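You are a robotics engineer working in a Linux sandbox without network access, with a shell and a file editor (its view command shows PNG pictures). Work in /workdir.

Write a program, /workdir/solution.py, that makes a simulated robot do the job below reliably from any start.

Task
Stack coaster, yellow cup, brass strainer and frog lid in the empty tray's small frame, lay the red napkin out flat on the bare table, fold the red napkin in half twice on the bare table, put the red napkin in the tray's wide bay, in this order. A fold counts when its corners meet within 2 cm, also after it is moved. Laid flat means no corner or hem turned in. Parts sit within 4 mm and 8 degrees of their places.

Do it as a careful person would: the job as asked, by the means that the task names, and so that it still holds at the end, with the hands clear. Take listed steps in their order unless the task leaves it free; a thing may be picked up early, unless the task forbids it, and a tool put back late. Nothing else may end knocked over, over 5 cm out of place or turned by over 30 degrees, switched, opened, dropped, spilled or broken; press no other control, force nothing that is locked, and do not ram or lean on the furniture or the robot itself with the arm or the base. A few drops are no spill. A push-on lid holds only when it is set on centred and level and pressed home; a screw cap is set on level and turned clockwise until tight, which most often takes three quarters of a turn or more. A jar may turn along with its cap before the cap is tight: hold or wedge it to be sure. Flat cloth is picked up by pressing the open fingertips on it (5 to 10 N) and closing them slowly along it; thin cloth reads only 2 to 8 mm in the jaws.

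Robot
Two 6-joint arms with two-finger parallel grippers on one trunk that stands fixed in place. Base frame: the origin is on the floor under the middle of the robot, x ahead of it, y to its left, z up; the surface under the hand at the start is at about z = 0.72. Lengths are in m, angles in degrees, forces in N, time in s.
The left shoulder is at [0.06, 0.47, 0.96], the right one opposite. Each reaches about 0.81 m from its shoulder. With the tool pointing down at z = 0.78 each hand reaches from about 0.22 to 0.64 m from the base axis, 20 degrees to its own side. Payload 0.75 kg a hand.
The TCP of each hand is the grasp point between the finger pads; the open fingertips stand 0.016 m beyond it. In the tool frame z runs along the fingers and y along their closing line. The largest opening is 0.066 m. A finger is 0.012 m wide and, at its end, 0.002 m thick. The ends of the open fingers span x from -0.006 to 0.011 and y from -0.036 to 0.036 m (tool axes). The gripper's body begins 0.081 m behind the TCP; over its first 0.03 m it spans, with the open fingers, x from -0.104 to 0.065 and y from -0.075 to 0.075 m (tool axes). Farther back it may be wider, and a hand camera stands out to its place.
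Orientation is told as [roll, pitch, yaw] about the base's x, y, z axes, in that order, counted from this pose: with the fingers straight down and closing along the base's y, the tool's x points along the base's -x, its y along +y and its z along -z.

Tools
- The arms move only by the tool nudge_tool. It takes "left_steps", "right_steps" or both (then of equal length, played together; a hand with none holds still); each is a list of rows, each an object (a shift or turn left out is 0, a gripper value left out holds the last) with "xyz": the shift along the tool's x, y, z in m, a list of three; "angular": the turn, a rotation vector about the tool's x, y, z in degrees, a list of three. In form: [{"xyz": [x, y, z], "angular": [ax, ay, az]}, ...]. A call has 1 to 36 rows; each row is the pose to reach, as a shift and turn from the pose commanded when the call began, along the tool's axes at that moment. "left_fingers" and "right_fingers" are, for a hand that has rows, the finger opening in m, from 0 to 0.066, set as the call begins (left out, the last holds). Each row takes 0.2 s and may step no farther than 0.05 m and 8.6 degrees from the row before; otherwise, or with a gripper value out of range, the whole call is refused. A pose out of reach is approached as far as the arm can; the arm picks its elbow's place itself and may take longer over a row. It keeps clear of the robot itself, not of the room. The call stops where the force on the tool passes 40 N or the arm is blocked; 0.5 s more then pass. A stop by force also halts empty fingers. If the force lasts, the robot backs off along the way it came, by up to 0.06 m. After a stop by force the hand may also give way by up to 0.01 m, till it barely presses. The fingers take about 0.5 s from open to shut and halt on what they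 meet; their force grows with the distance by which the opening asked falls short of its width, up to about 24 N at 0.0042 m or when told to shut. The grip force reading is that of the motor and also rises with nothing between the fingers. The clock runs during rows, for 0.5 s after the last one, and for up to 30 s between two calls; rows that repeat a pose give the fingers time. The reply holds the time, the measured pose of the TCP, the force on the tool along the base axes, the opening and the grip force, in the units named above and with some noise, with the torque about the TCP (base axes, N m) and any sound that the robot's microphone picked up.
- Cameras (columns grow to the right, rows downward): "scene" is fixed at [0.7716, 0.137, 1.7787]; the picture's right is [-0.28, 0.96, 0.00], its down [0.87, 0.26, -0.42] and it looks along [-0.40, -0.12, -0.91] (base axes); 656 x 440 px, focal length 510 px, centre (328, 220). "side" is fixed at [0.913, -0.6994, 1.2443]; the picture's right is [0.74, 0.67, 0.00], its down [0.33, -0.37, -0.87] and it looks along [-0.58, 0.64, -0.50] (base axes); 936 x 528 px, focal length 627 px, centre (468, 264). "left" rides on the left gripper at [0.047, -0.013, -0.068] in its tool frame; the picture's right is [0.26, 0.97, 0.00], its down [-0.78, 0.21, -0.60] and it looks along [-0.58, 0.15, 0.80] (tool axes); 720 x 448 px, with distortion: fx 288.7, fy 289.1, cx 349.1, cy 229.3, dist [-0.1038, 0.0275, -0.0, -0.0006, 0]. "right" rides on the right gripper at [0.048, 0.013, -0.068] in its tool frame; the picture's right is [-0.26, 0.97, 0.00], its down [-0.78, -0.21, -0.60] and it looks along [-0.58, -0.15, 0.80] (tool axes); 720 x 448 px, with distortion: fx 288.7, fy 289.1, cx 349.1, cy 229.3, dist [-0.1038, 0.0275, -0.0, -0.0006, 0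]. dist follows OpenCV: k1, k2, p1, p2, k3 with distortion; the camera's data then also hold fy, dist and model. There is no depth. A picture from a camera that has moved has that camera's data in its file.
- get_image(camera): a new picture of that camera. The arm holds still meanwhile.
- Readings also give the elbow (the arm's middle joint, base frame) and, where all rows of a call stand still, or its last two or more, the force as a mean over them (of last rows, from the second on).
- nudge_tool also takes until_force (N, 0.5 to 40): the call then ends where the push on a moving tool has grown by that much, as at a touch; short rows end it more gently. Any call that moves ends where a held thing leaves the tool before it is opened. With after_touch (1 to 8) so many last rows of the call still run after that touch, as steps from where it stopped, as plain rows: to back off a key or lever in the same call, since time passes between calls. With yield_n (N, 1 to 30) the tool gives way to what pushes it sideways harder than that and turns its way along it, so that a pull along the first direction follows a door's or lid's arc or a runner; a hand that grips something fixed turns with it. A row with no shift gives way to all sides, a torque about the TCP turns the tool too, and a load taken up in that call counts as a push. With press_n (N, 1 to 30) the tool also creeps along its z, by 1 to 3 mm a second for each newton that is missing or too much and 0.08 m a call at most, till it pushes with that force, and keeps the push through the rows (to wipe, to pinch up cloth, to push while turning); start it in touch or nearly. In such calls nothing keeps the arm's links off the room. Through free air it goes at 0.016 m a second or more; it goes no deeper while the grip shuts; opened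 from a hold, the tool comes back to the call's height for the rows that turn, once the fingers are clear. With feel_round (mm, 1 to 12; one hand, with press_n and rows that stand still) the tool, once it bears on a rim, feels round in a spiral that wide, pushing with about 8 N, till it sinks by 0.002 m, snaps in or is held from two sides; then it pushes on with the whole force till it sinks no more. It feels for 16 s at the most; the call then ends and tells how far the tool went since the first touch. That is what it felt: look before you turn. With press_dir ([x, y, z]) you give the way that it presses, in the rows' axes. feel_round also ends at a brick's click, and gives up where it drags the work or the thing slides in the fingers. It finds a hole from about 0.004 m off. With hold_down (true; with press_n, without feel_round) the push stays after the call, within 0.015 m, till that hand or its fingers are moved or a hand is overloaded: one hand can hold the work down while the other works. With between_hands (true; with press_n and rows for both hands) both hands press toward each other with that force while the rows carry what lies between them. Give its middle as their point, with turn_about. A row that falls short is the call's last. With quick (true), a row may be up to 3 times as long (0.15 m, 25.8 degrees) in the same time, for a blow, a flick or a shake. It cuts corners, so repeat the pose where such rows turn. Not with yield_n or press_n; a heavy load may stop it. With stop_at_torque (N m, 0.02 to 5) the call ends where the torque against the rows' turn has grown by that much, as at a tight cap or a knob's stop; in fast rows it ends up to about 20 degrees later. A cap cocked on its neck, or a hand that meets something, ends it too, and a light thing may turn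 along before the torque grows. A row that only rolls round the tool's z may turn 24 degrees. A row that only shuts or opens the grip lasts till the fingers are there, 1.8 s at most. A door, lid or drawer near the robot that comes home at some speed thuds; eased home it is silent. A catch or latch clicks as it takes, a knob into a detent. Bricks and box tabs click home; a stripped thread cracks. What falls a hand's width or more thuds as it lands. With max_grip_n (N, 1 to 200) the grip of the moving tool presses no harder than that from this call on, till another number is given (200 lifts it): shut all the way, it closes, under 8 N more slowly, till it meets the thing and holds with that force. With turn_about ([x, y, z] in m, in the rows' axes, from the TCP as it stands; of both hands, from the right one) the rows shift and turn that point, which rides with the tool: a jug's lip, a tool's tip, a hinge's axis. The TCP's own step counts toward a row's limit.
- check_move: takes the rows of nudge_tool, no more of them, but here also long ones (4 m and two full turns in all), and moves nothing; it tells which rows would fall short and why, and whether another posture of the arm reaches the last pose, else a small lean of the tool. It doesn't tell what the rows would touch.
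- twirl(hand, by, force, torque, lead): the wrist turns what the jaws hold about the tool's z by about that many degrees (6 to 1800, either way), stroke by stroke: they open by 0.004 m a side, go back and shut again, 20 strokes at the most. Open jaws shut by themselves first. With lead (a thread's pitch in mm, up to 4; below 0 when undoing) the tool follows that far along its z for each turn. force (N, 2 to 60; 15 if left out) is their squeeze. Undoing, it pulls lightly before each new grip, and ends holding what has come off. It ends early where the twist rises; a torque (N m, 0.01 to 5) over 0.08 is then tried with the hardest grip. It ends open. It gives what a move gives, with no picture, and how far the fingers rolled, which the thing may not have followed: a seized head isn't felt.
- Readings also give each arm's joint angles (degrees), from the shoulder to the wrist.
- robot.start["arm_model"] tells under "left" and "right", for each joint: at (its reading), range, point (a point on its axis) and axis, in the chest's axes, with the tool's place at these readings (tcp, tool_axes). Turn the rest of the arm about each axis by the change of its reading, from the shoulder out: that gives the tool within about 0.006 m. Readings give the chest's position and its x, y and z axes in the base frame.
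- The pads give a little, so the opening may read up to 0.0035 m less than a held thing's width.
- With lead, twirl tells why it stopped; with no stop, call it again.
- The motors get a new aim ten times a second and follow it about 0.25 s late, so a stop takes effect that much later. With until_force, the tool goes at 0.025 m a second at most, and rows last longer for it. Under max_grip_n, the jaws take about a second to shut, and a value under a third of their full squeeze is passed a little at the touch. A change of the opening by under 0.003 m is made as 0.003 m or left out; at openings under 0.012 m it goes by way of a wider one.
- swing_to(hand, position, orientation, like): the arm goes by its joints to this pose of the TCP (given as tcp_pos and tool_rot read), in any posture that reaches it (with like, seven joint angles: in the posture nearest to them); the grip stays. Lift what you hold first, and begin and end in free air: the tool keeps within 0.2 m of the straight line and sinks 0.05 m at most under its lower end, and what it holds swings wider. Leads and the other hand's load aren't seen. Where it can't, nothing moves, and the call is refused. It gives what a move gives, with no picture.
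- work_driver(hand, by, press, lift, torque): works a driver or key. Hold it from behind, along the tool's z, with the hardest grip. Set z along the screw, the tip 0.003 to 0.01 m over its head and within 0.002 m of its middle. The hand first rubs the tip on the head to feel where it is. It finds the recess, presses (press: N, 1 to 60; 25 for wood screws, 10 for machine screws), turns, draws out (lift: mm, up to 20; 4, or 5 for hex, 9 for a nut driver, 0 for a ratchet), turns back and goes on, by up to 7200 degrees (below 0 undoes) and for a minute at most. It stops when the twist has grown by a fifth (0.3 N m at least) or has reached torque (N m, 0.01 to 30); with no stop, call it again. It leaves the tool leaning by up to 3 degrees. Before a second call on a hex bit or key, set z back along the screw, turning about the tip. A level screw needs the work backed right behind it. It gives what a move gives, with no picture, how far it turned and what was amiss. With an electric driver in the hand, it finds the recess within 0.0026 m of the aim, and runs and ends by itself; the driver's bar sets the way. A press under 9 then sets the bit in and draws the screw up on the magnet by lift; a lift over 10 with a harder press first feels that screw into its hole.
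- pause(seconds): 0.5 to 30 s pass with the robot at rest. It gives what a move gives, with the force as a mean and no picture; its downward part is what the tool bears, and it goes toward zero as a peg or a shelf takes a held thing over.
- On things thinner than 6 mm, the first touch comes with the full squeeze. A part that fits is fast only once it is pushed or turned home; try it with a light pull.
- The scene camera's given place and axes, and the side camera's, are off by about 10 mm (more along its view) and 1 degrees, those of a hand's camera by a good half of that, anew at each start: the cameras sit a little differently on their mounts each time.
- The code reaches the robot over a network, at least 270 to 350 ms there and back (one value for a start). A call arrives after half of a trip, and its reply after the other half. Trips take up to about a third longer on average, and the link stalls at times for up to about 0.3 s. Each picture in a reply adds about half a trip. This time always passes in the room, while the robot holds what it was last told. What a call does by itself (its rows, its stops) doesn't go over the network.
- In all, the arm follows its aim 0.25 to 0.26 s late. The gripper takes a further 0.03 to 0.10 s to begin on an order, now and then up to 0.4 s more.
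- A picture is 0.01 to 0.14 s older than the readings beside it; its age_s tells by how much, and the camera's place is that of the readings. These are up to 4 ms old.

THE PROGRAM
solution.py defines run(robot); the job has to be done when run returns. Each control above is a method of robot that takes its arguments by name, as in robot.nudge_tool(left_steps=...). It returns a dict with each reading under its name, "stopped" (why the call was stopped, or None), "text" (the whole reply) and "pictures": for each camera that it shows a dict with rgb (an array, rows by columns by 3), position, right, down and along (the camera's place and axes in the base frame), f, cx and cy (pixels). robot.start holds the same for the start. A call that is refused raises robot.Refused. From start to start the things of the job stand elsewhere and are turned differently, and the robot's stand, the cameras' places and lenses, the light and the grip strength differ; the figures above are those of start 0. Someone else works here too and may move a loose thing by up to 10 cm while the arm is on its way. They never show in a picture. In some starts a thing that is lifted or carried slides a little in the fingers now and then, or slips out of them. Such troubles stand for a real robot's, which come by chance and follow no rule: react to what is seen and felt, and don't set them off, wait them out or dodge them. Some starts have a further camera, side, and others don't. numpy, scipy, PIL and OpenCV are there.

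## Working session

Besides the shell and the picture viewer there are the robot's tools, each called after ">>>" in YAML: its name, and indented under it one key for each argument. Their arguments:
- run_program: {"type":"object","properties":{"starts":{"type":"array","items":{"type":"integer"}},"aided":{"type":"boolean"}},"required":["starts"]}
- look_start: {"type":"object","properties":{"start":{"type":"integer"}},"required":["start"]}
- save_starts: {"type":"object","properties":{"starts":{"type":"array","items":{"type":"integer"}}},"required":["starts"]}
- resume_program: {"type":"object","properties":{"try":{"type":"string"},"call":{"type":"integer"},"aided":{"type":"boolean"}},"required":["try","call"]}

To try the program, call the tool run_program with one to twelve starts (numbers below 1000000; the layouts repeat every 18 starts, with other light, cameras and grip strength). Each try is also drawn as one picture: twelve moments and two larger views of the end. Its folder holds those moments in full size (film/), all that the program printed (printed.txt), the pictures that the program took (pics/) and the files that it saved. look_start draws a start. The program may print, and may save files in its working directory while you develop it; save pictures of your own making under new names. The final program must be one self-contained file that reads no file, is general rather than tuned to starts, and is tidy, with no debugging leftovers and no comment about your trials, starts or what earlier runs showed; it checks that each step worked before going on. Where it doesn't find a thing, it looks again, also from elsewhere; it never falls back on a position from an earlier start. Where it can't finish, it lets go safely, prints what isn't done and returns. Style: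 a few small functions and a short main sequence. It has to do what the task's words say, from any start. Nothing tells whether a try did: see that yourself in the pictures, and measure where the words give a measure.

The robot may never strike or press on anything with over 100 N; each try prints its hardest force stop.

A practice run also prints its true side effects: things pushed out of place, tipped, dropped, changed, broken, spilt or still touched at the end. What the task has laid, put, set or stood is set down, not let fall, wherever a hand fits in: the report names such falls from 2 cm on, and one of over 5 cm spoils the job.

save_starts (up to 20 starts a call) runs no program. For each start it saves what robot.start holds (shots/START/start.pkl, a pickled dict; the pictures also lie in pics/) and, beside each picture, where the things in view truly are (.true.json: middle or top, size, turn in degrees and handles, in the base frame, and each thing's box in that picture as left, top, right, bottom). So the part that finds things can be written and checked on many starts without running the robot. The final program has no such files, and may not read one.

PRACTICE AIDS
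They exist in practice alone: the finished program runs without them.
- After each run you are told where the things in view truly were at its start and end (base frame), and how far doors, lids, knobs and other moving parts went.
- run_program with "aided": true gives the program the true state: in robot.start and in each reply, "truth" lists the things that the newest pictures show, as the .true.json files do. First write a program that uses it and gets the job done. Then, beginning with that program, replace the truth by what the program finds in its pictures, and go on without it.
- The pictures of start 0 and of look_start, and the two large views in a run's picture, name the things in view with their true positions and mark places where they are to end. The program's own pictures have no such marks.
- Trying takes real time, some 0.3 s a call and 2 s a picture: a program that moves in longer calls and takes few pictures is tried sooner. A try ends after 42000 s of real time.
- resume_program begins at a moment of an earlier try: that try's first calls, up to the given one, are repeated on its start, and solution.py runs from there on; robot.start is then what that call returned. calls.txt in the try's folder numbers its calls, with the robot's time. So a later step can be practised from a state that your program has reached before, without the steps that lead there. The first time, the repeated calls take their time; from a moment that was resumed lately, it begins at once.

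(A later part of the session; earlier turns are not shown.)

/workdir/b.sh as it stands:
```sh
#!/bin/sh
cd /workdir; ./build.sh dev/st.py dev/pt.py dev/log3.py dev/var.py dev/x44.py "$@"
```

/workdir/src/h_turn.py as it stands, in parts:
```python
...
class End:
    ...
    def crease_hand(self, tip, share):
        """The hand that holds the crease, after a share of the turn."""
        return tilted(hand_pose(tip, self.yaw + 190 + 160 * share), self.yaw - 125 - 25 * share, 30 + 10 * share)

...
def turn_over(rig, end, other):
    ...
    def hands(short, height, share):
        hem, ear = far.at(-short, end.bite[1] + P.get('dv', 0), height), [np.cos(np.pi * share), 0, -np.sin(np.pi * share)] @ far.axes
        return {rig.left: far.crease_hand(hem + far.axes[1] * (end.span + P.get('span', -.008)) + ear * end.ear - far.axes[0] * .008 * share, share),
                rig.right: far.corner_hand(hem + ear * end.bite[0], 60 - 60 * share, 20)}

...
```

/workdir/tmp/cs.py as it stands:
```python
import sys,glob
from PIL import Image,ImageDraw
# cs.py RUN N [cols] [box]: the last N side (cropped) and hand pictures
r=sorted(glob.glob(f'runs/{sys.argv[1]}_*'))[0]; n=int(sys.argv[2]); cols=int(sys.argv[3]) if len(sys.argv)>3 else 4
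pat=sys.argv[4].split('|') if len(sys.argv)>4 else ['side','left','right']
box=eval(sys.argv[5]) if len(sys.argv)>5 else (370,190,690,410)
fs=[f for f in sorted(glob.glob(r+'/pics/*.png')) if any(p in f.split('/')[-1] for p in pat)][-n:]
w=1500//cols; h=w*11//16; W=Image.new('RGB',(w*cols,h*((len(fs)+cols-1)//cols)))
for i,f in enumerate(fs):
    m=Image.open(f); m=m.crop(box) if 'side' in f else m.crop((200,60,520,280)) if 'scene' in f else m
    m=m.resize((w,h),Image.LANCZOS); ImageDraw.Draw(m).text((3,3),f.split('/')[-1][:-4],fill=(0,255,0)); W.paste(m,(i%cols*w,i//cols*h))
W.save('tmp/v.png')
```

```bash
cd /workdir && sed -i 's/return tilted(hand_pose(tip, self.yaw + 190 + 160 \* share), self.yaw - 125 - 25 \* share, 30 + 10 \* share)/return tilted(hand_pose(tip, self.yaw + 190 + 135 * share), self.yaw - 125, 32)/; s/60 - 60 \* share, 20)/60 - 50 * share, 10)/' src/h_turn.py && python3 tmp/dry3.py 0 3 9 11 12 13 15 16| cut -c1-300;  S=1 python3 tmp/dry3.py 5 11; ./b.sh; printf "dict()\n" > dev/q.txt
```

```text
0 [0.33  0.027] | pin hd-90 t36>-17 | sli hd0 t57>90 | sli | sli | far | far | far | off | 
    y0.006 | pin hd-270 t35>9 | sli hd-0 t58>-108 | sli | sli | up | lay | lay | lay | off
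3 [0.33  0.045] | pin hd-90 t35>-9 | sli hd4 t39>109 | sli | sli | far | far | far | off | 
    y0.033 | pin hd-270 t35>9 | sli hd-0 t58>-108 | sli | sli | up | lay | lay | lay | off
9 [ 0.33  -0.073] | pin hd-90 t51>-47 | sli hd0 t53>90 | sli | sli | far S7 | far | far | off | 
    y-0.033 | pin hd-270 t35>9 | sli hd-8 t44>-107 | sli | sli | up | lay | lay | lay | off
11 [0.33  0.088] | pin hd-90 t35>-9 | sli hd-5 t44>86 | sli | sli | far | far | far | off | 
    y0.083 | pin hd-270 t35>9 | sli hd-0 t58>-108 | sli | sli | up | lay | lay | lay | off
12 [0.373 0.066] | pin hd-90 t40>-8 | sli hd0 t53>90 | sli | sli | far | far | far | off | 
    y0.061 | pin hd-270 t40>8 | sli hd-0 t58>-108 | sli | sli | up | lay | lay | lay | off
13 [0.33  0.058] | pin hd-90 t35>-9 | sli hd4 t38>108 | sli | sli | far | far | far | off | 
    y0.052 | pin hd-270 t35>9 | sli hd-0 t58>-108 | sli | sli | up | lay | lay | lay | off
15 [0.33  0.046] | pin hd-90 t35>-9 | sli hd-8 t48>84 | sli | sli | far | far | far | off | 
    y0.022 | pin hd-270 t35>9 | sli hd-0 t58>-108 | sli | sli | up | lay | lay | lay | off
16 [ 0.33  -0.026] | pin hd-90 t42>-39 | sli hd0 t57>90 | sli | sli | far | far | far | off | 
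    y0.006 | pin hd-270 t35>9 | sli hd-0 t58>-108 | sli | sli | up | lay | lay | lay | off
5 [0.33  0.043] | pin 42/45/39['hd-90 t35>-9', 'hd0 t30>90'] | sli 93/41/49['hd-90 t35>-9', 'hd0 t53>90'] | sli 94/41/47['hd-90 t35>-9', 'hd0 t53>90'] | sli 92/41/43['hd-90 t35>-9', 'hd0 t53>90'] | far 103/27/98['hd8 t33>-35', 'hd0 t27>68'] | far 36/27/134['hd38 t32>-35', 'hd0 t18>57'] | far 47/23/160['hd55 t34>-34', 'hd1 t15>46'] | off 48/24/162 | 
    y0.006 | pin 54/32/51['hd-0 t30>-90', 'hd-270 t35>9'] | sli 77/39/25['hd-0 t58>-108', 'hd-270 t35>9'] | sli 76/42/22['hd0 t58>-108', 'hd-270 t35>9'] | sli 74/40/17['hd-0 t58>-108', 'hd-270 t35>9'] | up 69/40/24['hd-45 t30>-45', 'hd70 t0>75'] | lay 31/52/162['hd-134 t29>-138', 'hd70 t0>75'] | lay 18/65/162['hd-125 t25>-125', 'hd70 t0>75'] | lay 24/41/145['hd-100 t15>-100', 'hd70 t0>75'] | off 22/42/117
11 [0.33  0.088] | pin 47/38/44['hd-90 t35>-9', 'hd0 t30>90'] | sli 82/30/26['hd-90 t35>-9', 'hd-5 t44>86'] | sli 76/32/24['hd-87 t38>-24', 'hd13 t43>98'] | sli 62/38/14['hd-90 t35>-9', 'hd1 t41>93'] | far 100/26/103['hd8 t32>-35', 'hd-0 t27>68'] | far 55/19/150['hd37 t33>-32', 'hd1 t22>54'] | far 60/19/162['hd50 t31>-30', 'hd4 t23>58'] | off 55/19/162 | 
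    y0.083 | pin 43/43/40['hd-0 t30>-90', 'hd-270 t35>9'] | sli 76/47/35['hd-0 t58>-108', 'hd-270 t35>9'] | sli 77/54/33['hd0 t58>-108', 'hd-270 t35>9'] | sli 76/51/29['hd-0 t58>-108', 'hd-270 t35>9'] | up 71/42/25['hd-45 t30>-45', 'hd70 t0>42'] | lay 31/46/162['hd-134 t29>-138', 'hd70 t0>42'] | lay 18/65/162['hd-125 t25>-125', 'hd70 t0>42'] | lay 24/41/145['hd-100 t15>-100', 'hd70 t0>42'] | off 22/42/117
2051 solution.py
```

>>> resume_program:
  try: "runs/167_start77"
  call: 225
  aided: true

```text
start 77: the program ran to its end; ended at 593 s after 107 calls; force stops 0; side effects: none; picture: runs/201_start77/film.png
truly, at the start (base frame, m): wooden coaster middle [0.535, 0.364, 0.728], turned 6.0 degrees; yellow guest cup middle [0.655, 0.22, 0.745], turned 102.0 degrees; brass strainer middle [0.438, 0.171, 0.736], turned 28.0 degrees; frog lid middle [0.332, 0.219, 0.737], turned -62.0 degrees; red napkin middle [0.416, -0.261, 0.738], its own corners [[0.35, -0.178, 0.749], [0.328, -0.314, 0.748], [0.483, -0.345, 0.725], [0.498, -0.195, 0.73]], 31% lying open; bare table top [0.493, 0.14, 0.72], turned -90.0 degrees; tray's wide bay top [0.385, 0.464, 0.726], turned -90.0 degrees; guest tray middle [0.385, 0.42, 0.728], turned -90.0 degrees; bamboo dish middle [0.419, -0.262, 0.731], turned -97.0 degrees; spare wooden slat middle [0.692, 0.485, 0.886], turned -90.0 degrees; white tea cup middle [0.702, 0.558, 0.872], turned 145.0 degrees; purple-banded tea cup middle [0.665, 0.635, 0.876], turned 171.0 degrees; white-rimmed tasting cup middle [0.795, 0.253, 0.754], turned -160.0 degrees
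truly, at the end (base frame, m): wooden coaster middle [0.385, 0.326, 0.734], turned 90.0 degrees; yellow guest cup middle [0.386, 0.325, 0.765], turned 50.0 degrees; brass strainer middle [0.385, 0.324, 0.784], turned 41.0 degrees; frog lid middle [0.385, 0.323, 0.811], turned -25.0 degrees; red napkin middle [0.333, 0.475, 0.73], its own corners [[0.276, 0.525, 0.724], [0.233, 0.471, 0.665], [0.436, 0.386, 0.729], [0.446, 0.379, 0.727]], 41% lying open; bare table top [0.493, 0.14, 0.72], turned -90.0 degrees; tray's wide bay top [0.385, 0.464, 0.726], turned -90.0 degrees; bamboo dish middle [0.413, -0.261, 0.731], turned -98.0 degrees; guest tray middle [0.385, 0.42, 0.728], turned -90.0 degrees
```

```bash
cd /workdir; grep -h ^RES runs/201_*/dev.txt | cut -c1-260; grep -c "other arm" runs/201_*/dev.txt; python3 tmp/cs.py 201 30 5 "side"
```

```text
RES Q dict()
RES P {}
RES  overview 0.0361 [136, 291] 4 0.91 [133, 274, 126, 283] (0.5, 0.739)
RES end 1 [470, -70] 95 [[280, 8, 4], [285, -3, 12], [8, 0, 7], [2, 2, 3]]
RES  crease [-15, 132]
RES  pinched 0.0025 hd-86 t40>-3 [6, 112, 5] moved [[0, 0, 0], [0, 0, 0]]
RES  sight ([-11, 0], [[14, 1, 6], [8, 2, 3]])
RES  slide hd6 t58>112 [70, 61, -33] [-7, 61, 13] [[14, 3, 6], [7, 3, 2]]
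RES  slide hd4 t58>111 [72, 59, -29] [21, 58, 8] [[7, 5, 7], [-1, 7, 2]]
RES  slide hd5 t58>114 [66, 64, -22] [32, 24, 0] [[13, 9, 25], [8, 4, 24]]
RES  taken True [0.0025, 0.0022] [[1, 5, -30], [-3, 2, -35]] [33, 24, 88, 21]
RES  sight ([-8, -42], [[-2, 13, 4], [-5, 1, 11]])
RES  far [493, 8] c [[14, 16, 4], [19, 6, 13], [-84, 35, 116], [-88, 31, 121]] tips [[-72, 102, 91], [-74, 26, 89]] ['hd8 t33>-34', 'hd0 t27>68'] [0.0025, 0.0022]
RES  sight ([-20, 0], [[6, 16, 4], [1, 6, 13]])
RES  far [493, 28] c [[-6, 16, 4], [-1, 6, 13], [-48, 30, 72], [-52, 26, 78]] tips [[-41, 104, 54], [-44, 24, 43]] ['hd37 t34>-35', 'hd1 t18>65'] [0.0025, 0.002]
RES  sight ([2, 0], [[4, 17, 4], [-1, 7, 13]])
RES  far [494, 26] c [[-4, 17, 4], [1, 7, 13], [-40, 30, 57], [-44, 26, 63]] tips [[-34, 104, 28], [-38, 22, 27]] ['hd55 t36>-35', 'hd1 t14>58'] [0.0025, 0.002]
RES  off [482, 24] [[-5, -2, 4], [5, 2, 13], [-18, -38, 57], [-13, -42, 63]] tip [-10, -36, 27]
RES  off [482, 24] [[-6, -2, 4], [6, 2, 9], [-16, -32, 50], [-11, -36, 54]] tip [-10, -36, 27]
RES  off [482, 25] [[-6, -3, 0], [6, 3, 2], [3, 12, 1], [6, 10, 4]] tip [-9, 2, 31]
RES  overview 0.0192 [140, 150] 2 0.92 [129, 143, 134, 140] (0.27, 0.742)
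RES F2 True 3D 17 xy 17 [[-8, -8, 0], [4, -3, 2], [1, 6, 1], [4, 4, 4]]
RES state t2 276
RES  overview 0.0192 [139, 153] 3 0.91 [129, 143, 134, 140] (0.27, 0.742)
RES end -1 [488, 32] -87 [[9, 12, 0], [4, 1, 2], [-5, 3, 1], [-3, 0, 4]]
RES  crease [-14, 136]
RES  pinched 0.002 hd-267 t41>11 [4, 104, 8] moved [[1, -3, 0], [2, -3, 0], [2, -4, 0], [3, -5, -1]]
RES  sight ([-5, -7], [[16, 17, 0], [12, 5, 1], [3, 7, 1], [6, 2, 3]])
RES  slide hd3 t58>-104 [78, 57, -22] [-6, 60, 11] [[16, 17, 1], [12, 5, 1], [2, 6, 1], [4, 0, 2]]
RES  slide hd3 t58>-104 [78, 55, -19] [23, 64, 5] [[16, 17, 1], [12, 6, 1], [2, 7, 1], [4, 0, 2]]
RES  slide hd3 t58>-105 [71, 61, -8] [25, 16, 4] [[36, -20, 2], [37, -30, 9], [15, -7, 10], [18, -8, 12]]
RES  taken True [0.0022, 0.002] [[-37, 14, 1], [-47, 8, -4], [-17, 4, -17], [-18, 4, -15]] [26, 16, 96, 18]
RES  carry up 0.0022 hd-42 t30>-40 [14, -491, 188] [[58, 129, 184], [50, 137, 183], [-18, 2, -17], [-19, 1, -14]]
RES  carry lay 0.0022 hd-134 t30>-138 [-103, 127, 199] [[32, 18, 258], [91, 47, 156], [-19, 7, -20], [-18, 0, -17]]
RES  carry lay 0.0022 hd-125 t25>-126 [-32, 58, 101] [[16, -107, 206], [57, -107, 84], [-20, 5, -20], [-18, 0, -16]]
RES  carry lay 0.0022 hd-100 t15>-101 [32, -6, 28] [[45, -190, 73], [89, -157, 2], [-19, 5, -19], [-18, -1, -15]]
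RES  off [254, 502] [[-21, -28, -52], [22, 27, 5], [164, -98, 52], [159, -97, 48]] tip [162, -83, 28]
RES  off [254, 503] [[-21, -27, -55], [22, 27, 4], [172, -102, 48], [166, -104, 40]] tip [164, -83, 28]
RES  off [254, 503] [[-21, -27, -55], [22, 27, 4], [192, -119, 7], [182, -112, 9]] tip [205, -91, 30]
RES  overview 0.0288 [142, 242] -12 0.84 [231, 100, 203, 130] (0.41, 0.752)
RES STOW 3D 240 xy 232 [[-115, 31, -55], [-72, 85, 4], [98, -61, 7], [88, -54, 9]] box [-138, -85] [89, 79] (0.41, 0.752)
RES Trouble the napkin has come unfolded
0
```

View /workdir/tmp/v.png

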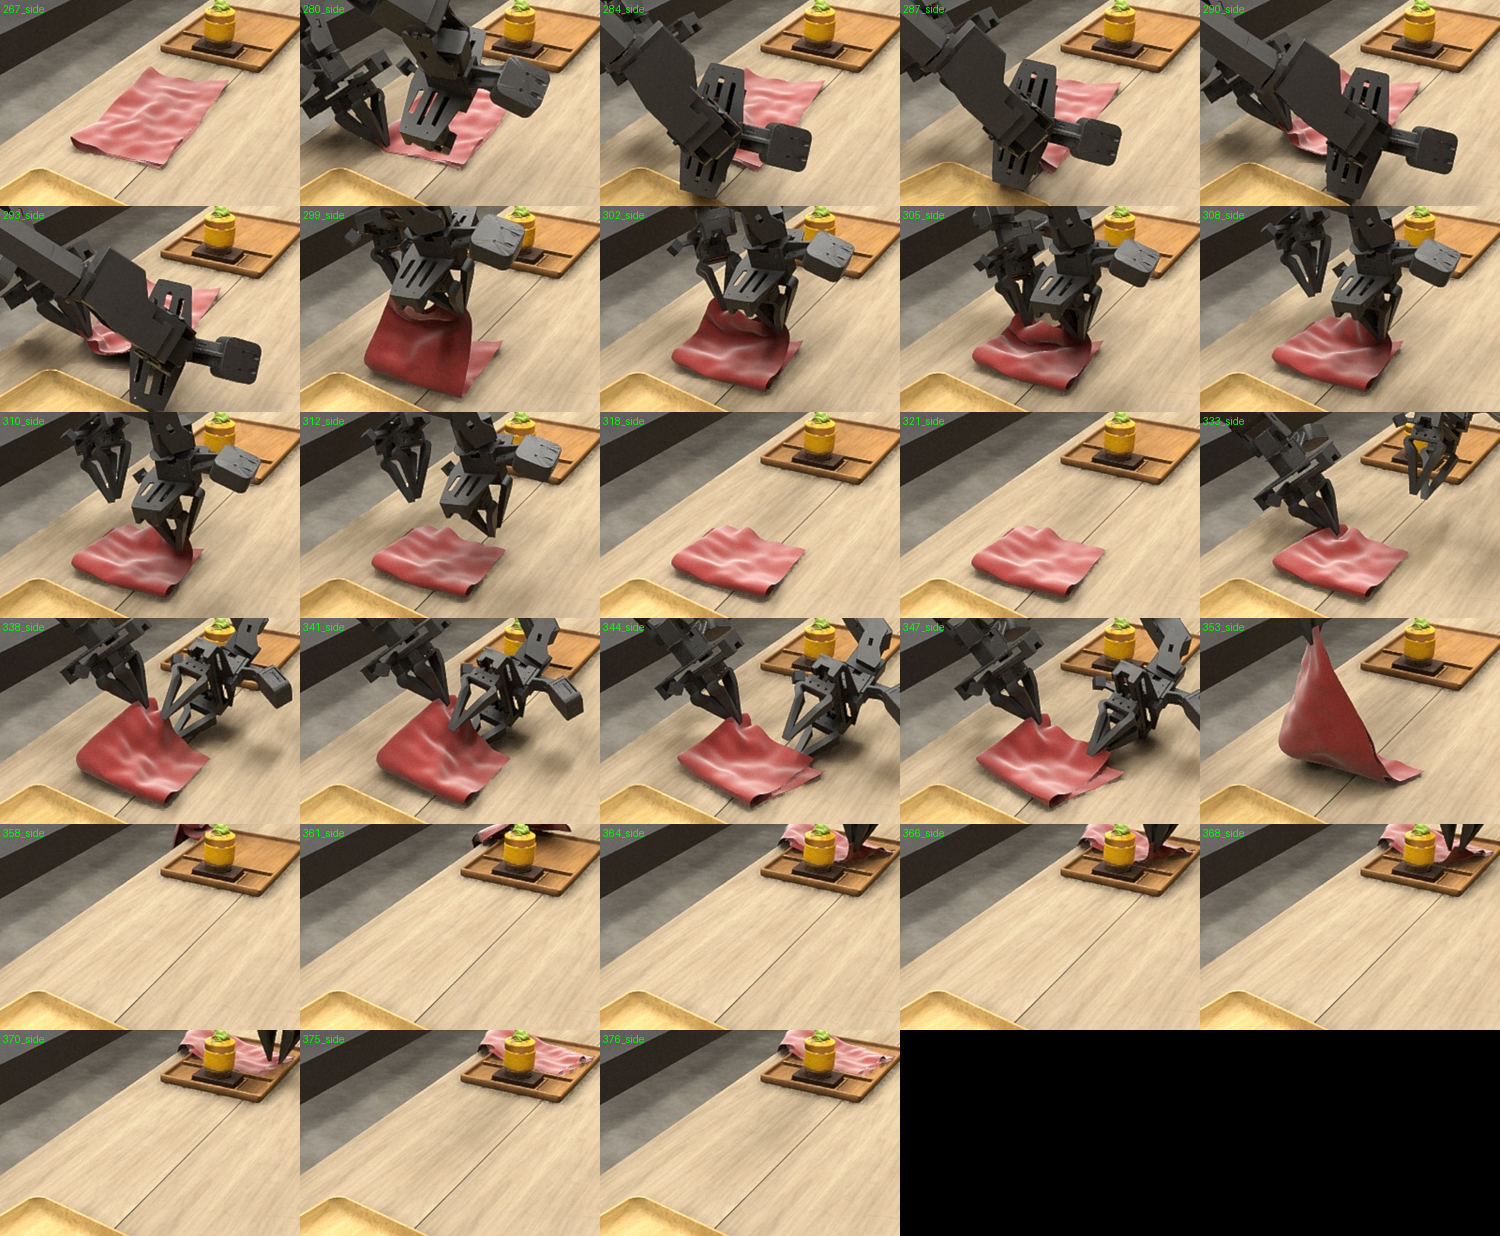

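```bash
cd /workdir && grep -n -E "^#(2(3[5-9]|4[0-9]|8[0-9]|9[0-2])) " runs/201_*/dev.txt | cut -c1-220; python3 tmp/cs.py 201 16 4 "left|right"; cat tmp/zz.py
```

```text
25:#235 t=437.8 rt=17 3 {'press_n': 3, 'press_dir': [0.06727269486580631, -0.6405966817964525, 0.7649250131855193], 'left_fingers': 0.045} l:[0.3511, -0.0701, 0.7449][37.9, -4.7, -85.3] F[-6.1, 10.4, 11.9] w0.0441  ['lef
26:#236 t=439.4 rt=19 3 {'press_n': 3, 'press_dir': [0.06341260349065803, -0.644604817118322, 0.7618815337481223], 'left_fingers': 0.027} l:[0.3503, -0.0688, 0.7394][37.7, -4.4, -85.1] F[-3.2, 9.7, 7.1] w0.0266  ['left_m
27:#237 t=441.0 rt=23 3 {'press_n': 3, 'press_dir': [0.05844847012585707, -0.6419381716270318, 0.7645254476785522], 'left_fingers': 0.016} l:[0.3498, -0.0692, 0.7362][37.8, -4.7, -85.4] F[-5.0, 10.6, 9.4] w0.0151  ['left
28:#238 t=447.2 rt=39 3 {'press_n': 3, 'press_dir': [0.0634954280094998, -0.6429338215307191, 0.7632852885741974], 'left_fingers': 0.0} l:[0.3503, -0.0701, 0.7316][37.9, -4.7, -85.5] F[-3.2, 5.9, 7.4] w0.0025  ['left_mea
29:#239 pic {'camera': 'side'}
32:#240 t=449.9 rt=46 7 {} l:[0.3638, -0.0706, 0.7803][37.5, -4.8, -85.3] F[2.1, -6.7, -6.0] w0.0025  
34:#241 pic {'camera': 'right'}
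49:#242 t=454.1 rt=57 12 {} l:[0.3647, -0.0668, 0.785][37.8, -4.4, -85.8] F[4.3, -13.7, -5.8] w0.0025 r:[0.4081, -0.0865, 0.7602][55.5, 7.1, 17.1] F[-6.6, -4.8, 8.8] w0.0605  
52:#243 pic {'camera': 'side'}
54:#244 pic {'camera': 'right'}
56:#245 t=456.7 rt=65 4 {} l:[0.3636, -0.0736, 0.7934][37.8, -5.5, -85.8] F[-3.7, 13.8, 3.1] w0.0025 r:[0.4096, -0.0583, 0.7557][55.8, 7.5, 16.4] F[-6.5, -5.3, 9.0] w0.0605  
59:#246 pic {'camera': 'side'}
61:#247 pic {'camera': 'right'}
63:#248 t=459.4 rt=76 5 {} l:[0.3529, -0.0676, 0.7563][37.9, -4.8, -85.3] F[-0.9, 1.4, 2.8] w0.0025 r:[0.4434, -0.0442, 0.7474][56.0, 8.0, 18.2] F[-11.6, -5.7, 7.1] w0.0601  
66:#249 pic {'camera': 'side'}
139:#280 t=515.4 rt=207 19 {'max_grip_n': 200, 'right_fingers': 0.045} r:[0.3565, -0.0158, 0.8111][-1.2, -19.5, 93.9] F[1.3, 1.7, 3.4] w0.045  
141:#281 pic {'camera': 'right'}
144:#282 t=519.1 rt=210 12 {} r:[0.3465, 0.0263, 0.7787][-41.0, -4.7, 98.1] F[-2.5, -9.8, 3.9] w0.045  
146:#283 t=520.4 rt=211 2 {} r:[0.346, 0.0277, 0.7636][-40.9, -4.8, 98.2] F[-2.4, -6.8, 3.7] w0.045  
148:#284 t=522.0 rt=214 4 {} r:[0.3459, 0.0277, 0.7502][-40.9, -4.8, 98.3] F[-3.1, -9.8, 4.3] w0.045  
150:#285 t=523.2 rt=216 2 {} r:[0.365, 0.0262, 0.7501][-41.0, -4.6, 97.7] F[-4.8, -8.5, 4.5] w0.045  
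152:#286 t=524.6 rt=220 3 {'press_n': 3, 'press_dir': [0.0645751631691943, 0.6440965892567037, 0.7622136393489385], 'right_fingers': 0.045} r:[0.3656, 0.0277, 0.7496][-41.1, -4.5, 98.1] F[-4.2, -8.9, 9.2] w0.0446  ['left
153:#287 t=526.2 rt=226 3 {'press_n': 3, 'press_dir': [0.06297282946385947, 0.6454082055156013, 0.7612375916902995], 'right_fingers': 0.027} r:[0.3656, 0.0272, 0.7436][-41.2, -4.4, 98.0] F[-5.0, -11.0, 9.4] w0.0263  ['le
154:#288 t=527.8 rt=230 3 {'press_n': 3, 'press_dir': [0.061178960583151185, 0.647186977390561, 0.7598724571123989], 'right_fingers': 0.016} r:[0.365, 0.0276, 0.7403][-41.4, -4.5, 98.1] F[-6.8, -11.7, 10.6] w0.0158  ['le
155:#289 t=530.2 rt=240 3 {'press_n': 3, 'press_dir': [0.06295000686698522, 0.650096246518171, 0.7572398344635812], 'right_fingers': 0.0} r:[0.3673, 0.0295, 0.7399][-41.3, -4.7, 98.1] F[-2.2, -5.2, 6.9] w0.002  ['left_me
156:#290 pic {'camera': 'side'}
159:#291 t=532.9 rt=251 7 {} r:[0.3785, 0.0264, 0.7841][-41.1, -4.0, 97.9] F[0.2, 1.3, -4.2] w0.002  
161:#292 pic {'camera': 'left'}
import sys,glob
from PIL import Image,ImageDraw
import numpy as np
# zz.py RUN cols gamma n:box ...
r=sorted(glob.glob(f'runs/{sys.argv[1]}*'))[0]; cols=int(sys.argv[2]); g=float(sys.argv[3]); A=sys.argv[4:]; w=1400//cols; h=w*3//4; W=Image.new('RGB',(w*cols,h*((len(A)+cols-1)//cols))); box=None
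for i,a in enumerate(A):
    n,*b=a.split(':'); box=eval(b[0]) if b else box; f=glob.glob(f'{r}/pics/{n}_*.png')[0]
    m=Image.fromarray(((np.asarray(Image.open(f).convert('RGB').crop(box).resize((w,h),Image.LANCZOS))/255.)**g*255).astype('uint8')); ImageDraw.Draw(m).text((3,3),n,fill=(0,255,0)); W.paste(m,(i%cols*w,i//cols*h))
W.save('tmp/v.png')
```

View /workdir/tmp/v.png

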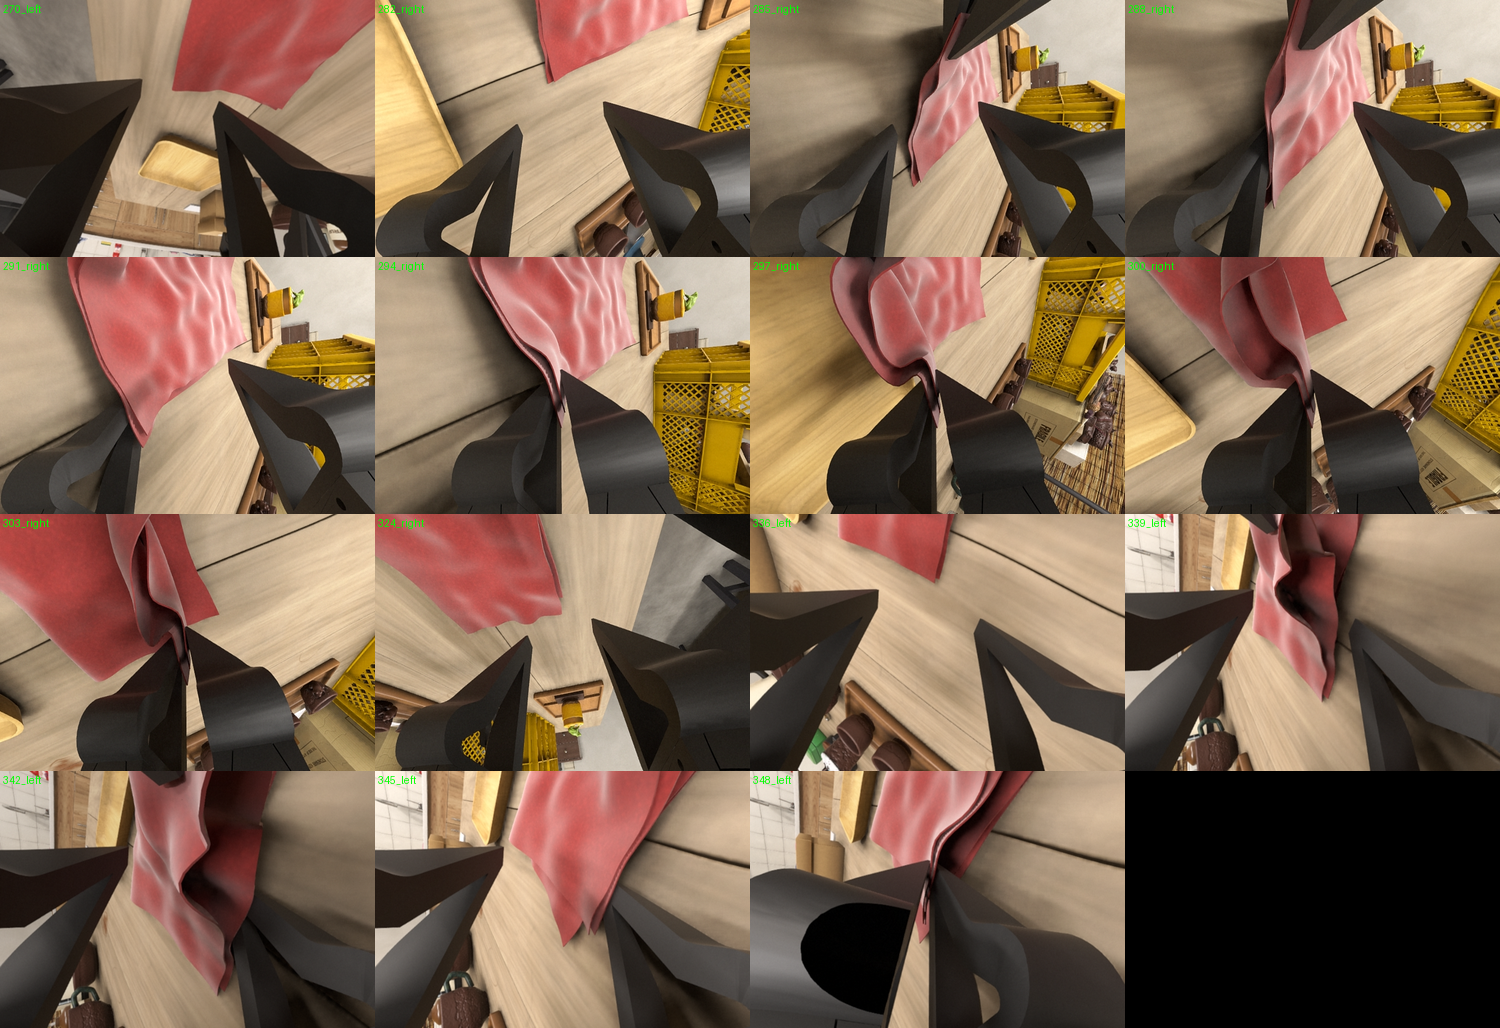

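```bash
cd /workdir && wc -l src/*.py && cat src/h_turn.py
```

```text
  109 src/a_base.py
   90 src/b1_room.py
  255 src/b2_robot.py
  270 src/c_vision.py
  156 src/d_survey.py
  206 src/e_stack.py
  143 src/f_cloth.py
  113 src/g_lay.py
  210 src/h_fold.py
  172 src/h_turn.py
   29 src/i_main.py
 1753 total


# ---------------------------------------------------------------- the second fold, and stowing
# One hand lifts an end of the folded napkin a little by its crease. The other one passes a finger under the raised
# hem and along it to the open corner. So it takes all layers there by their faces, flat and in line.

# Stations of that finger's tip, in the axes of the end.
SLIDE = [(-.025, .065, .03), (-.012, .065, .01), (.024, .065, .004), (.025, .042, .003), (.025, .02, .003)]
# Stations of the end that is turned over: distance from the other end, height, and share of the turn.
ARC = [(.21, .11, .3), (.175, .13, .42), (.139, .138, .5), (.09, .133, .61), (.057, .117, .69), (.03, .092, .78),
       (.012, .055, .89), (.005, .028, 1)]


class End:
    """The right (side 1) or left end of the folded napkin. Its axes run into the cloth, to the crease and up."""

    def __init__(self, corner, yaw, side):
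        self.corner, self.yaw, self.side = at_height(corner, 0), yaw, side
        self.axes = np.array([toward(yaw), toward(yaw + 90 * side), UP])

    def at(self, *offset):
        return self.corner + np.array(offset) @ self.axes

    def sight(self, view):
        """Puts the open corner where a picture shows it. False if it does not."""
        corner = Outline(view, self.corner, .08, .006).squared(self.corner, -self.axes[:2])
        DBG('sight', self, corner)
        self.corner = self.corner if corner is None else corner
        return corner is not None

    def crease_hand(self, tip, share):
        """The hand that holds the crease, after a share of the turn."""
        return tilted(hand_pose(tip, self.yaw + 190 + 135 * share), self.yaw - 125, 32)

    def corner_hand(self, tip, tilt, lean):
        """The hand that holds the open corner, tilted into the cloth and leaning away from the crease."""
        return tilted(hand_pose(tip, self.yaw - 90 * self.side, lean), self.yaw, tilt)


def standing(pose, width, point):
    """The tilted hand, opened to a width, with the middle of its lower fingertip just over a point."""
    edge = apply(pose, [[x, -np.sign(pose[2, 1]) * (width / 2 + .002), 0] for x in (-.006, .011)])
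    return shifted(pose, point - np.r_[edge.mean(0)[:2], edge[:, 2].min()])


def pinch_crease(rig, arm, end, guess, depth):
    """Presses one fingertip on the table beside the crease's end, and shuts the hand as that wedges under it."""
    rig.travel({arm: aimed(guess, end.yaw + 180, 20, .09)}, grip=.045, max_grip_n=200)
    crease = Outline(rig.look(arm), guess, .07, .006).squared(guess, end.axes[:2] * [[-1], [1]])
    if crease is None:
        return False
    DBG('crease', end, crease)
    goal = cheapest(rig, arm, [(lean - 3 * tilt, standing(tilted(hand_pose(crease, end.yaw + 180, lean), end.yaw - 90 * end.side, tilt),
                                                          .045, crease + [P.get('along', .022), .008, .002] @ end.axes))
                               for lean in range(5, 46, 5) for tilt in range(15, 41, 5)], .045)
    rig.steer({arm: shifted(goal, UP * .03)})
    rig.lower({arm: goal}, hover=.012, within=.003)
    rig.move({arm: shifted(goal, -end.axes[1] * depth)}, speed=0.04, free=False)
    for width in (.045, .027, .016, 0):
        rig.press(arm, 3, 3, grip=width)
    end.ear = (arm.tip - crease) @ end.axes[0]
    DBG('pinched', end, arm)
    return has_cloth(arm)


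def take_corner(rig, arm, lifter, end):
    """Raises the pinched crease, slides a finger in to the open corner and shuts the hand there."""
    def raised(height):
        return {lifter: shifted(pinch, [0, -height ** 2 / .22, height] @ end.axes)}

    pinch, heights = lifter.pose, P.get('H', [.055, .055, .055, .045, .025])
    rig.steer(raised(.03), raised(heights[0]), speed=0.05)
    if not (end.sight(rig.look(arm)) and has_cloth(lifter)):
        return False
    ways = [[{arm: standing(end.corner_hand(end.corner, tilt, lean * end.side), arm.width, end.at(*offset))} | raised(height)
             for offset, height in zip(SLIDE, heights)] for tilt in (57, 53, 49, 45) for lean in (15, 0, -15)]
    way = min(ways, key=lambda way: max(rig.ease(way, (0, 0, 0, 0))[1], .002))
    for part in (way[:2], way[2:3], way[3:]):
        rig.steer(*part, give=(.001, 5, 10, 10), speed=0.05)
        DBG('slide', end, arm)
    finger = arm.pose[:3, 1] * -np.sign(arm.pose[2, 1]) * arm.width / 2
    end.bite, end.span = end.axes @ (arm.tip + finger - end.corner), (pinch[:3, 3] - arm.tip) @ end.axes[1]
    rig.steer({arm: shifted(arm.pose, .6 * finger)}, give=FREE, grip=0, speed=0.03)
    return has_cloth(arm, lifter)


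def take_end(rig, corners, side, depth):
    """Takes an end of the folded napkin in both hands. Returns it, or None."""
    lifter, taker = rig.arms[::side]
    crease, corner = corners[[1, 2] if side > 0 else [0, 3]]
    end = End(corner, heading(side * np.array([1, -1, -1, 1]) @ corners), side)
    DBG('end', end)
    rig.travel({taker: end.corner_hand(end.at(-.03, -.01, .085), 30, 0)}, grip=.06, max_grip_n=200)
    return end if pinch_crease(rig, lifter, end, crease, depth) and take_corner(rig, taker, lifter, end) else None


def turn_over(rig, end, other):
    """Draws the strip along by its held end, turns that over like a page and lays it on the other end."""
    def hands(short, height, share):
        hem, ear = far.at(-short, end.bite[1] + P.get('dv', 0), height), [np.cos(np.pi * share), 0, -np.sin(np.pi * share)] @ far.axes
        return {rig.left: far.crease_hand(hem + far.axes[1] * (end.span + P.get('span', -.008)) + ear * end.ear - far.axes[0] * .008 * share, share),
                rig.right: far.corner_hand(hem + ear * end.bite[0], 60 - 50 * share, 10)}

    x = other[0]
    far = End([x, max(lane(rig.room, x - SIDE / 2, .01)[0] + SIDE / 2, min(.01 + (x - .47) / 2, TRAY.place[1] - .25))], 90, 1)
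    rig.steer(hands(min(far.corner[1] - rig.right.tip[1] + .03, .24), .05, .12), hands(*ARC[0]), give=(.002, 15, 20, 15), speed=0.07)
    for way in (ARC[1:5], ARC[5:7], ARC[7:]):
        lower = End(far.corner, -90, -1)
        lower.sight(rig.look(rig.right))
        far.corner = lower.corner
        rig.steer(*[hands(*station) for station in way], give=(.002, 15, 20, 15), speed=0.06)
        DBG('far', far)
    rig.stay([rig.left], grip=.024)
    rig.steer({rig.left: shifted(rig.left.pose, [-.025, .01, .04])}, give=FREE, speed=0.06)
    smooth_off(rig, rig.right, far.axes[0])


def smooth_off(rig, arm, way):
    """Lets go of a corner that stands up between the fingers, and wipes it down along a way."""
    DBG('off', arm)
    rig.stay([arm], grip=P.get('op', .018))
    DBG('off', arm)
    rig.steer({arm: shifted(arm.pose, way * P.get('wipe', .04) + UP * .004)}, give=(.002, 15, 20, 15), speed=0.04)
    DBG('off', arm)
    rig.steer(lifted(now([arm]), .07), give=FREE)


def fold_again(rig):
    """Folds the strip in half."""
    corners = overview(rig).corners()
    end = take_end(rig, corners, 1, P.get('deep2', .008))
    if not end:
        return False
    turn_over(rig, end, corners[3])
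    return overview(rig).fills(.145, .14, .018)


def fold_napkin(rig):
    """Lays the napkin out and folds it twice; begins anew if a fold does not come out."""
    for attempt in range(P.get('tries', 3)):
        lay_out(rig)
        if fold_once(rig) and fold_again(rig):
            return
        let_go(rig, rig.arms)
    raise Trouble("the corners do not meet")


def stow(rig):
    """Lifts the folded napkin by its open corner and lays it down along the diagonal of the tray's wide bay."""
    def hand(back, height, yaw, lean):
        return {rig.left: TRAY.pose @ hand_pose(P.get('tip', [.032, -.006, 0]) + toward(135) * back + UP * height, yaw, lean)}

    end = take_end(rig, overview(rig).corners(), -1, P.get('deep3', .015))
    if not end:
        raise Trouble("cannot pick up the folded napkin")
    rig.stay([rig.right], grip=.025)
    rig.steer({rig.right: shifted(rig.right.pose, [-.02, -.02, .04])}, give=FREE)
    park(rig, [rig.right])
    rig.steer(*[{rig.left: tilted(hand_pose(end.at(along, along, height), end.yaw + turn_, lean), end.yaw - 45, tilt)}
                for along, height, turn_, lean, tilt in ((.035, .07, 60, 5, 40), (.06, .13, 45, 20, 15), (.1, .2, 45, 30, 0))], speed=0.08)
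    DBG('carry', 'up')
    rig.travel(hand(.17, .3, -135, 30), over=.3, give=HELD, speed=0.12)
    for way in P.get('bay', [[(.19, .2, -135, 30)], [(.185, .16, -135, 30), (.15, .135, -135, 30), (.09, .1, -125, 25)], [(.035, .055, -110, 20), (0, .028, -100, 15)]]):
        rig.steer(*[hand(*station) for station in way], give=(.002, 15, 20, 15), speed=0.07)
        DBG('carry', 'lay')
    smooth_off(rig, rig.left, toward(TRAY.yaw - 15))
    if not overview(rig).fills(.145, .14, .02):
        raise Trouble("the napkin has come unfolded")


def DBG(*a):
    pass
```

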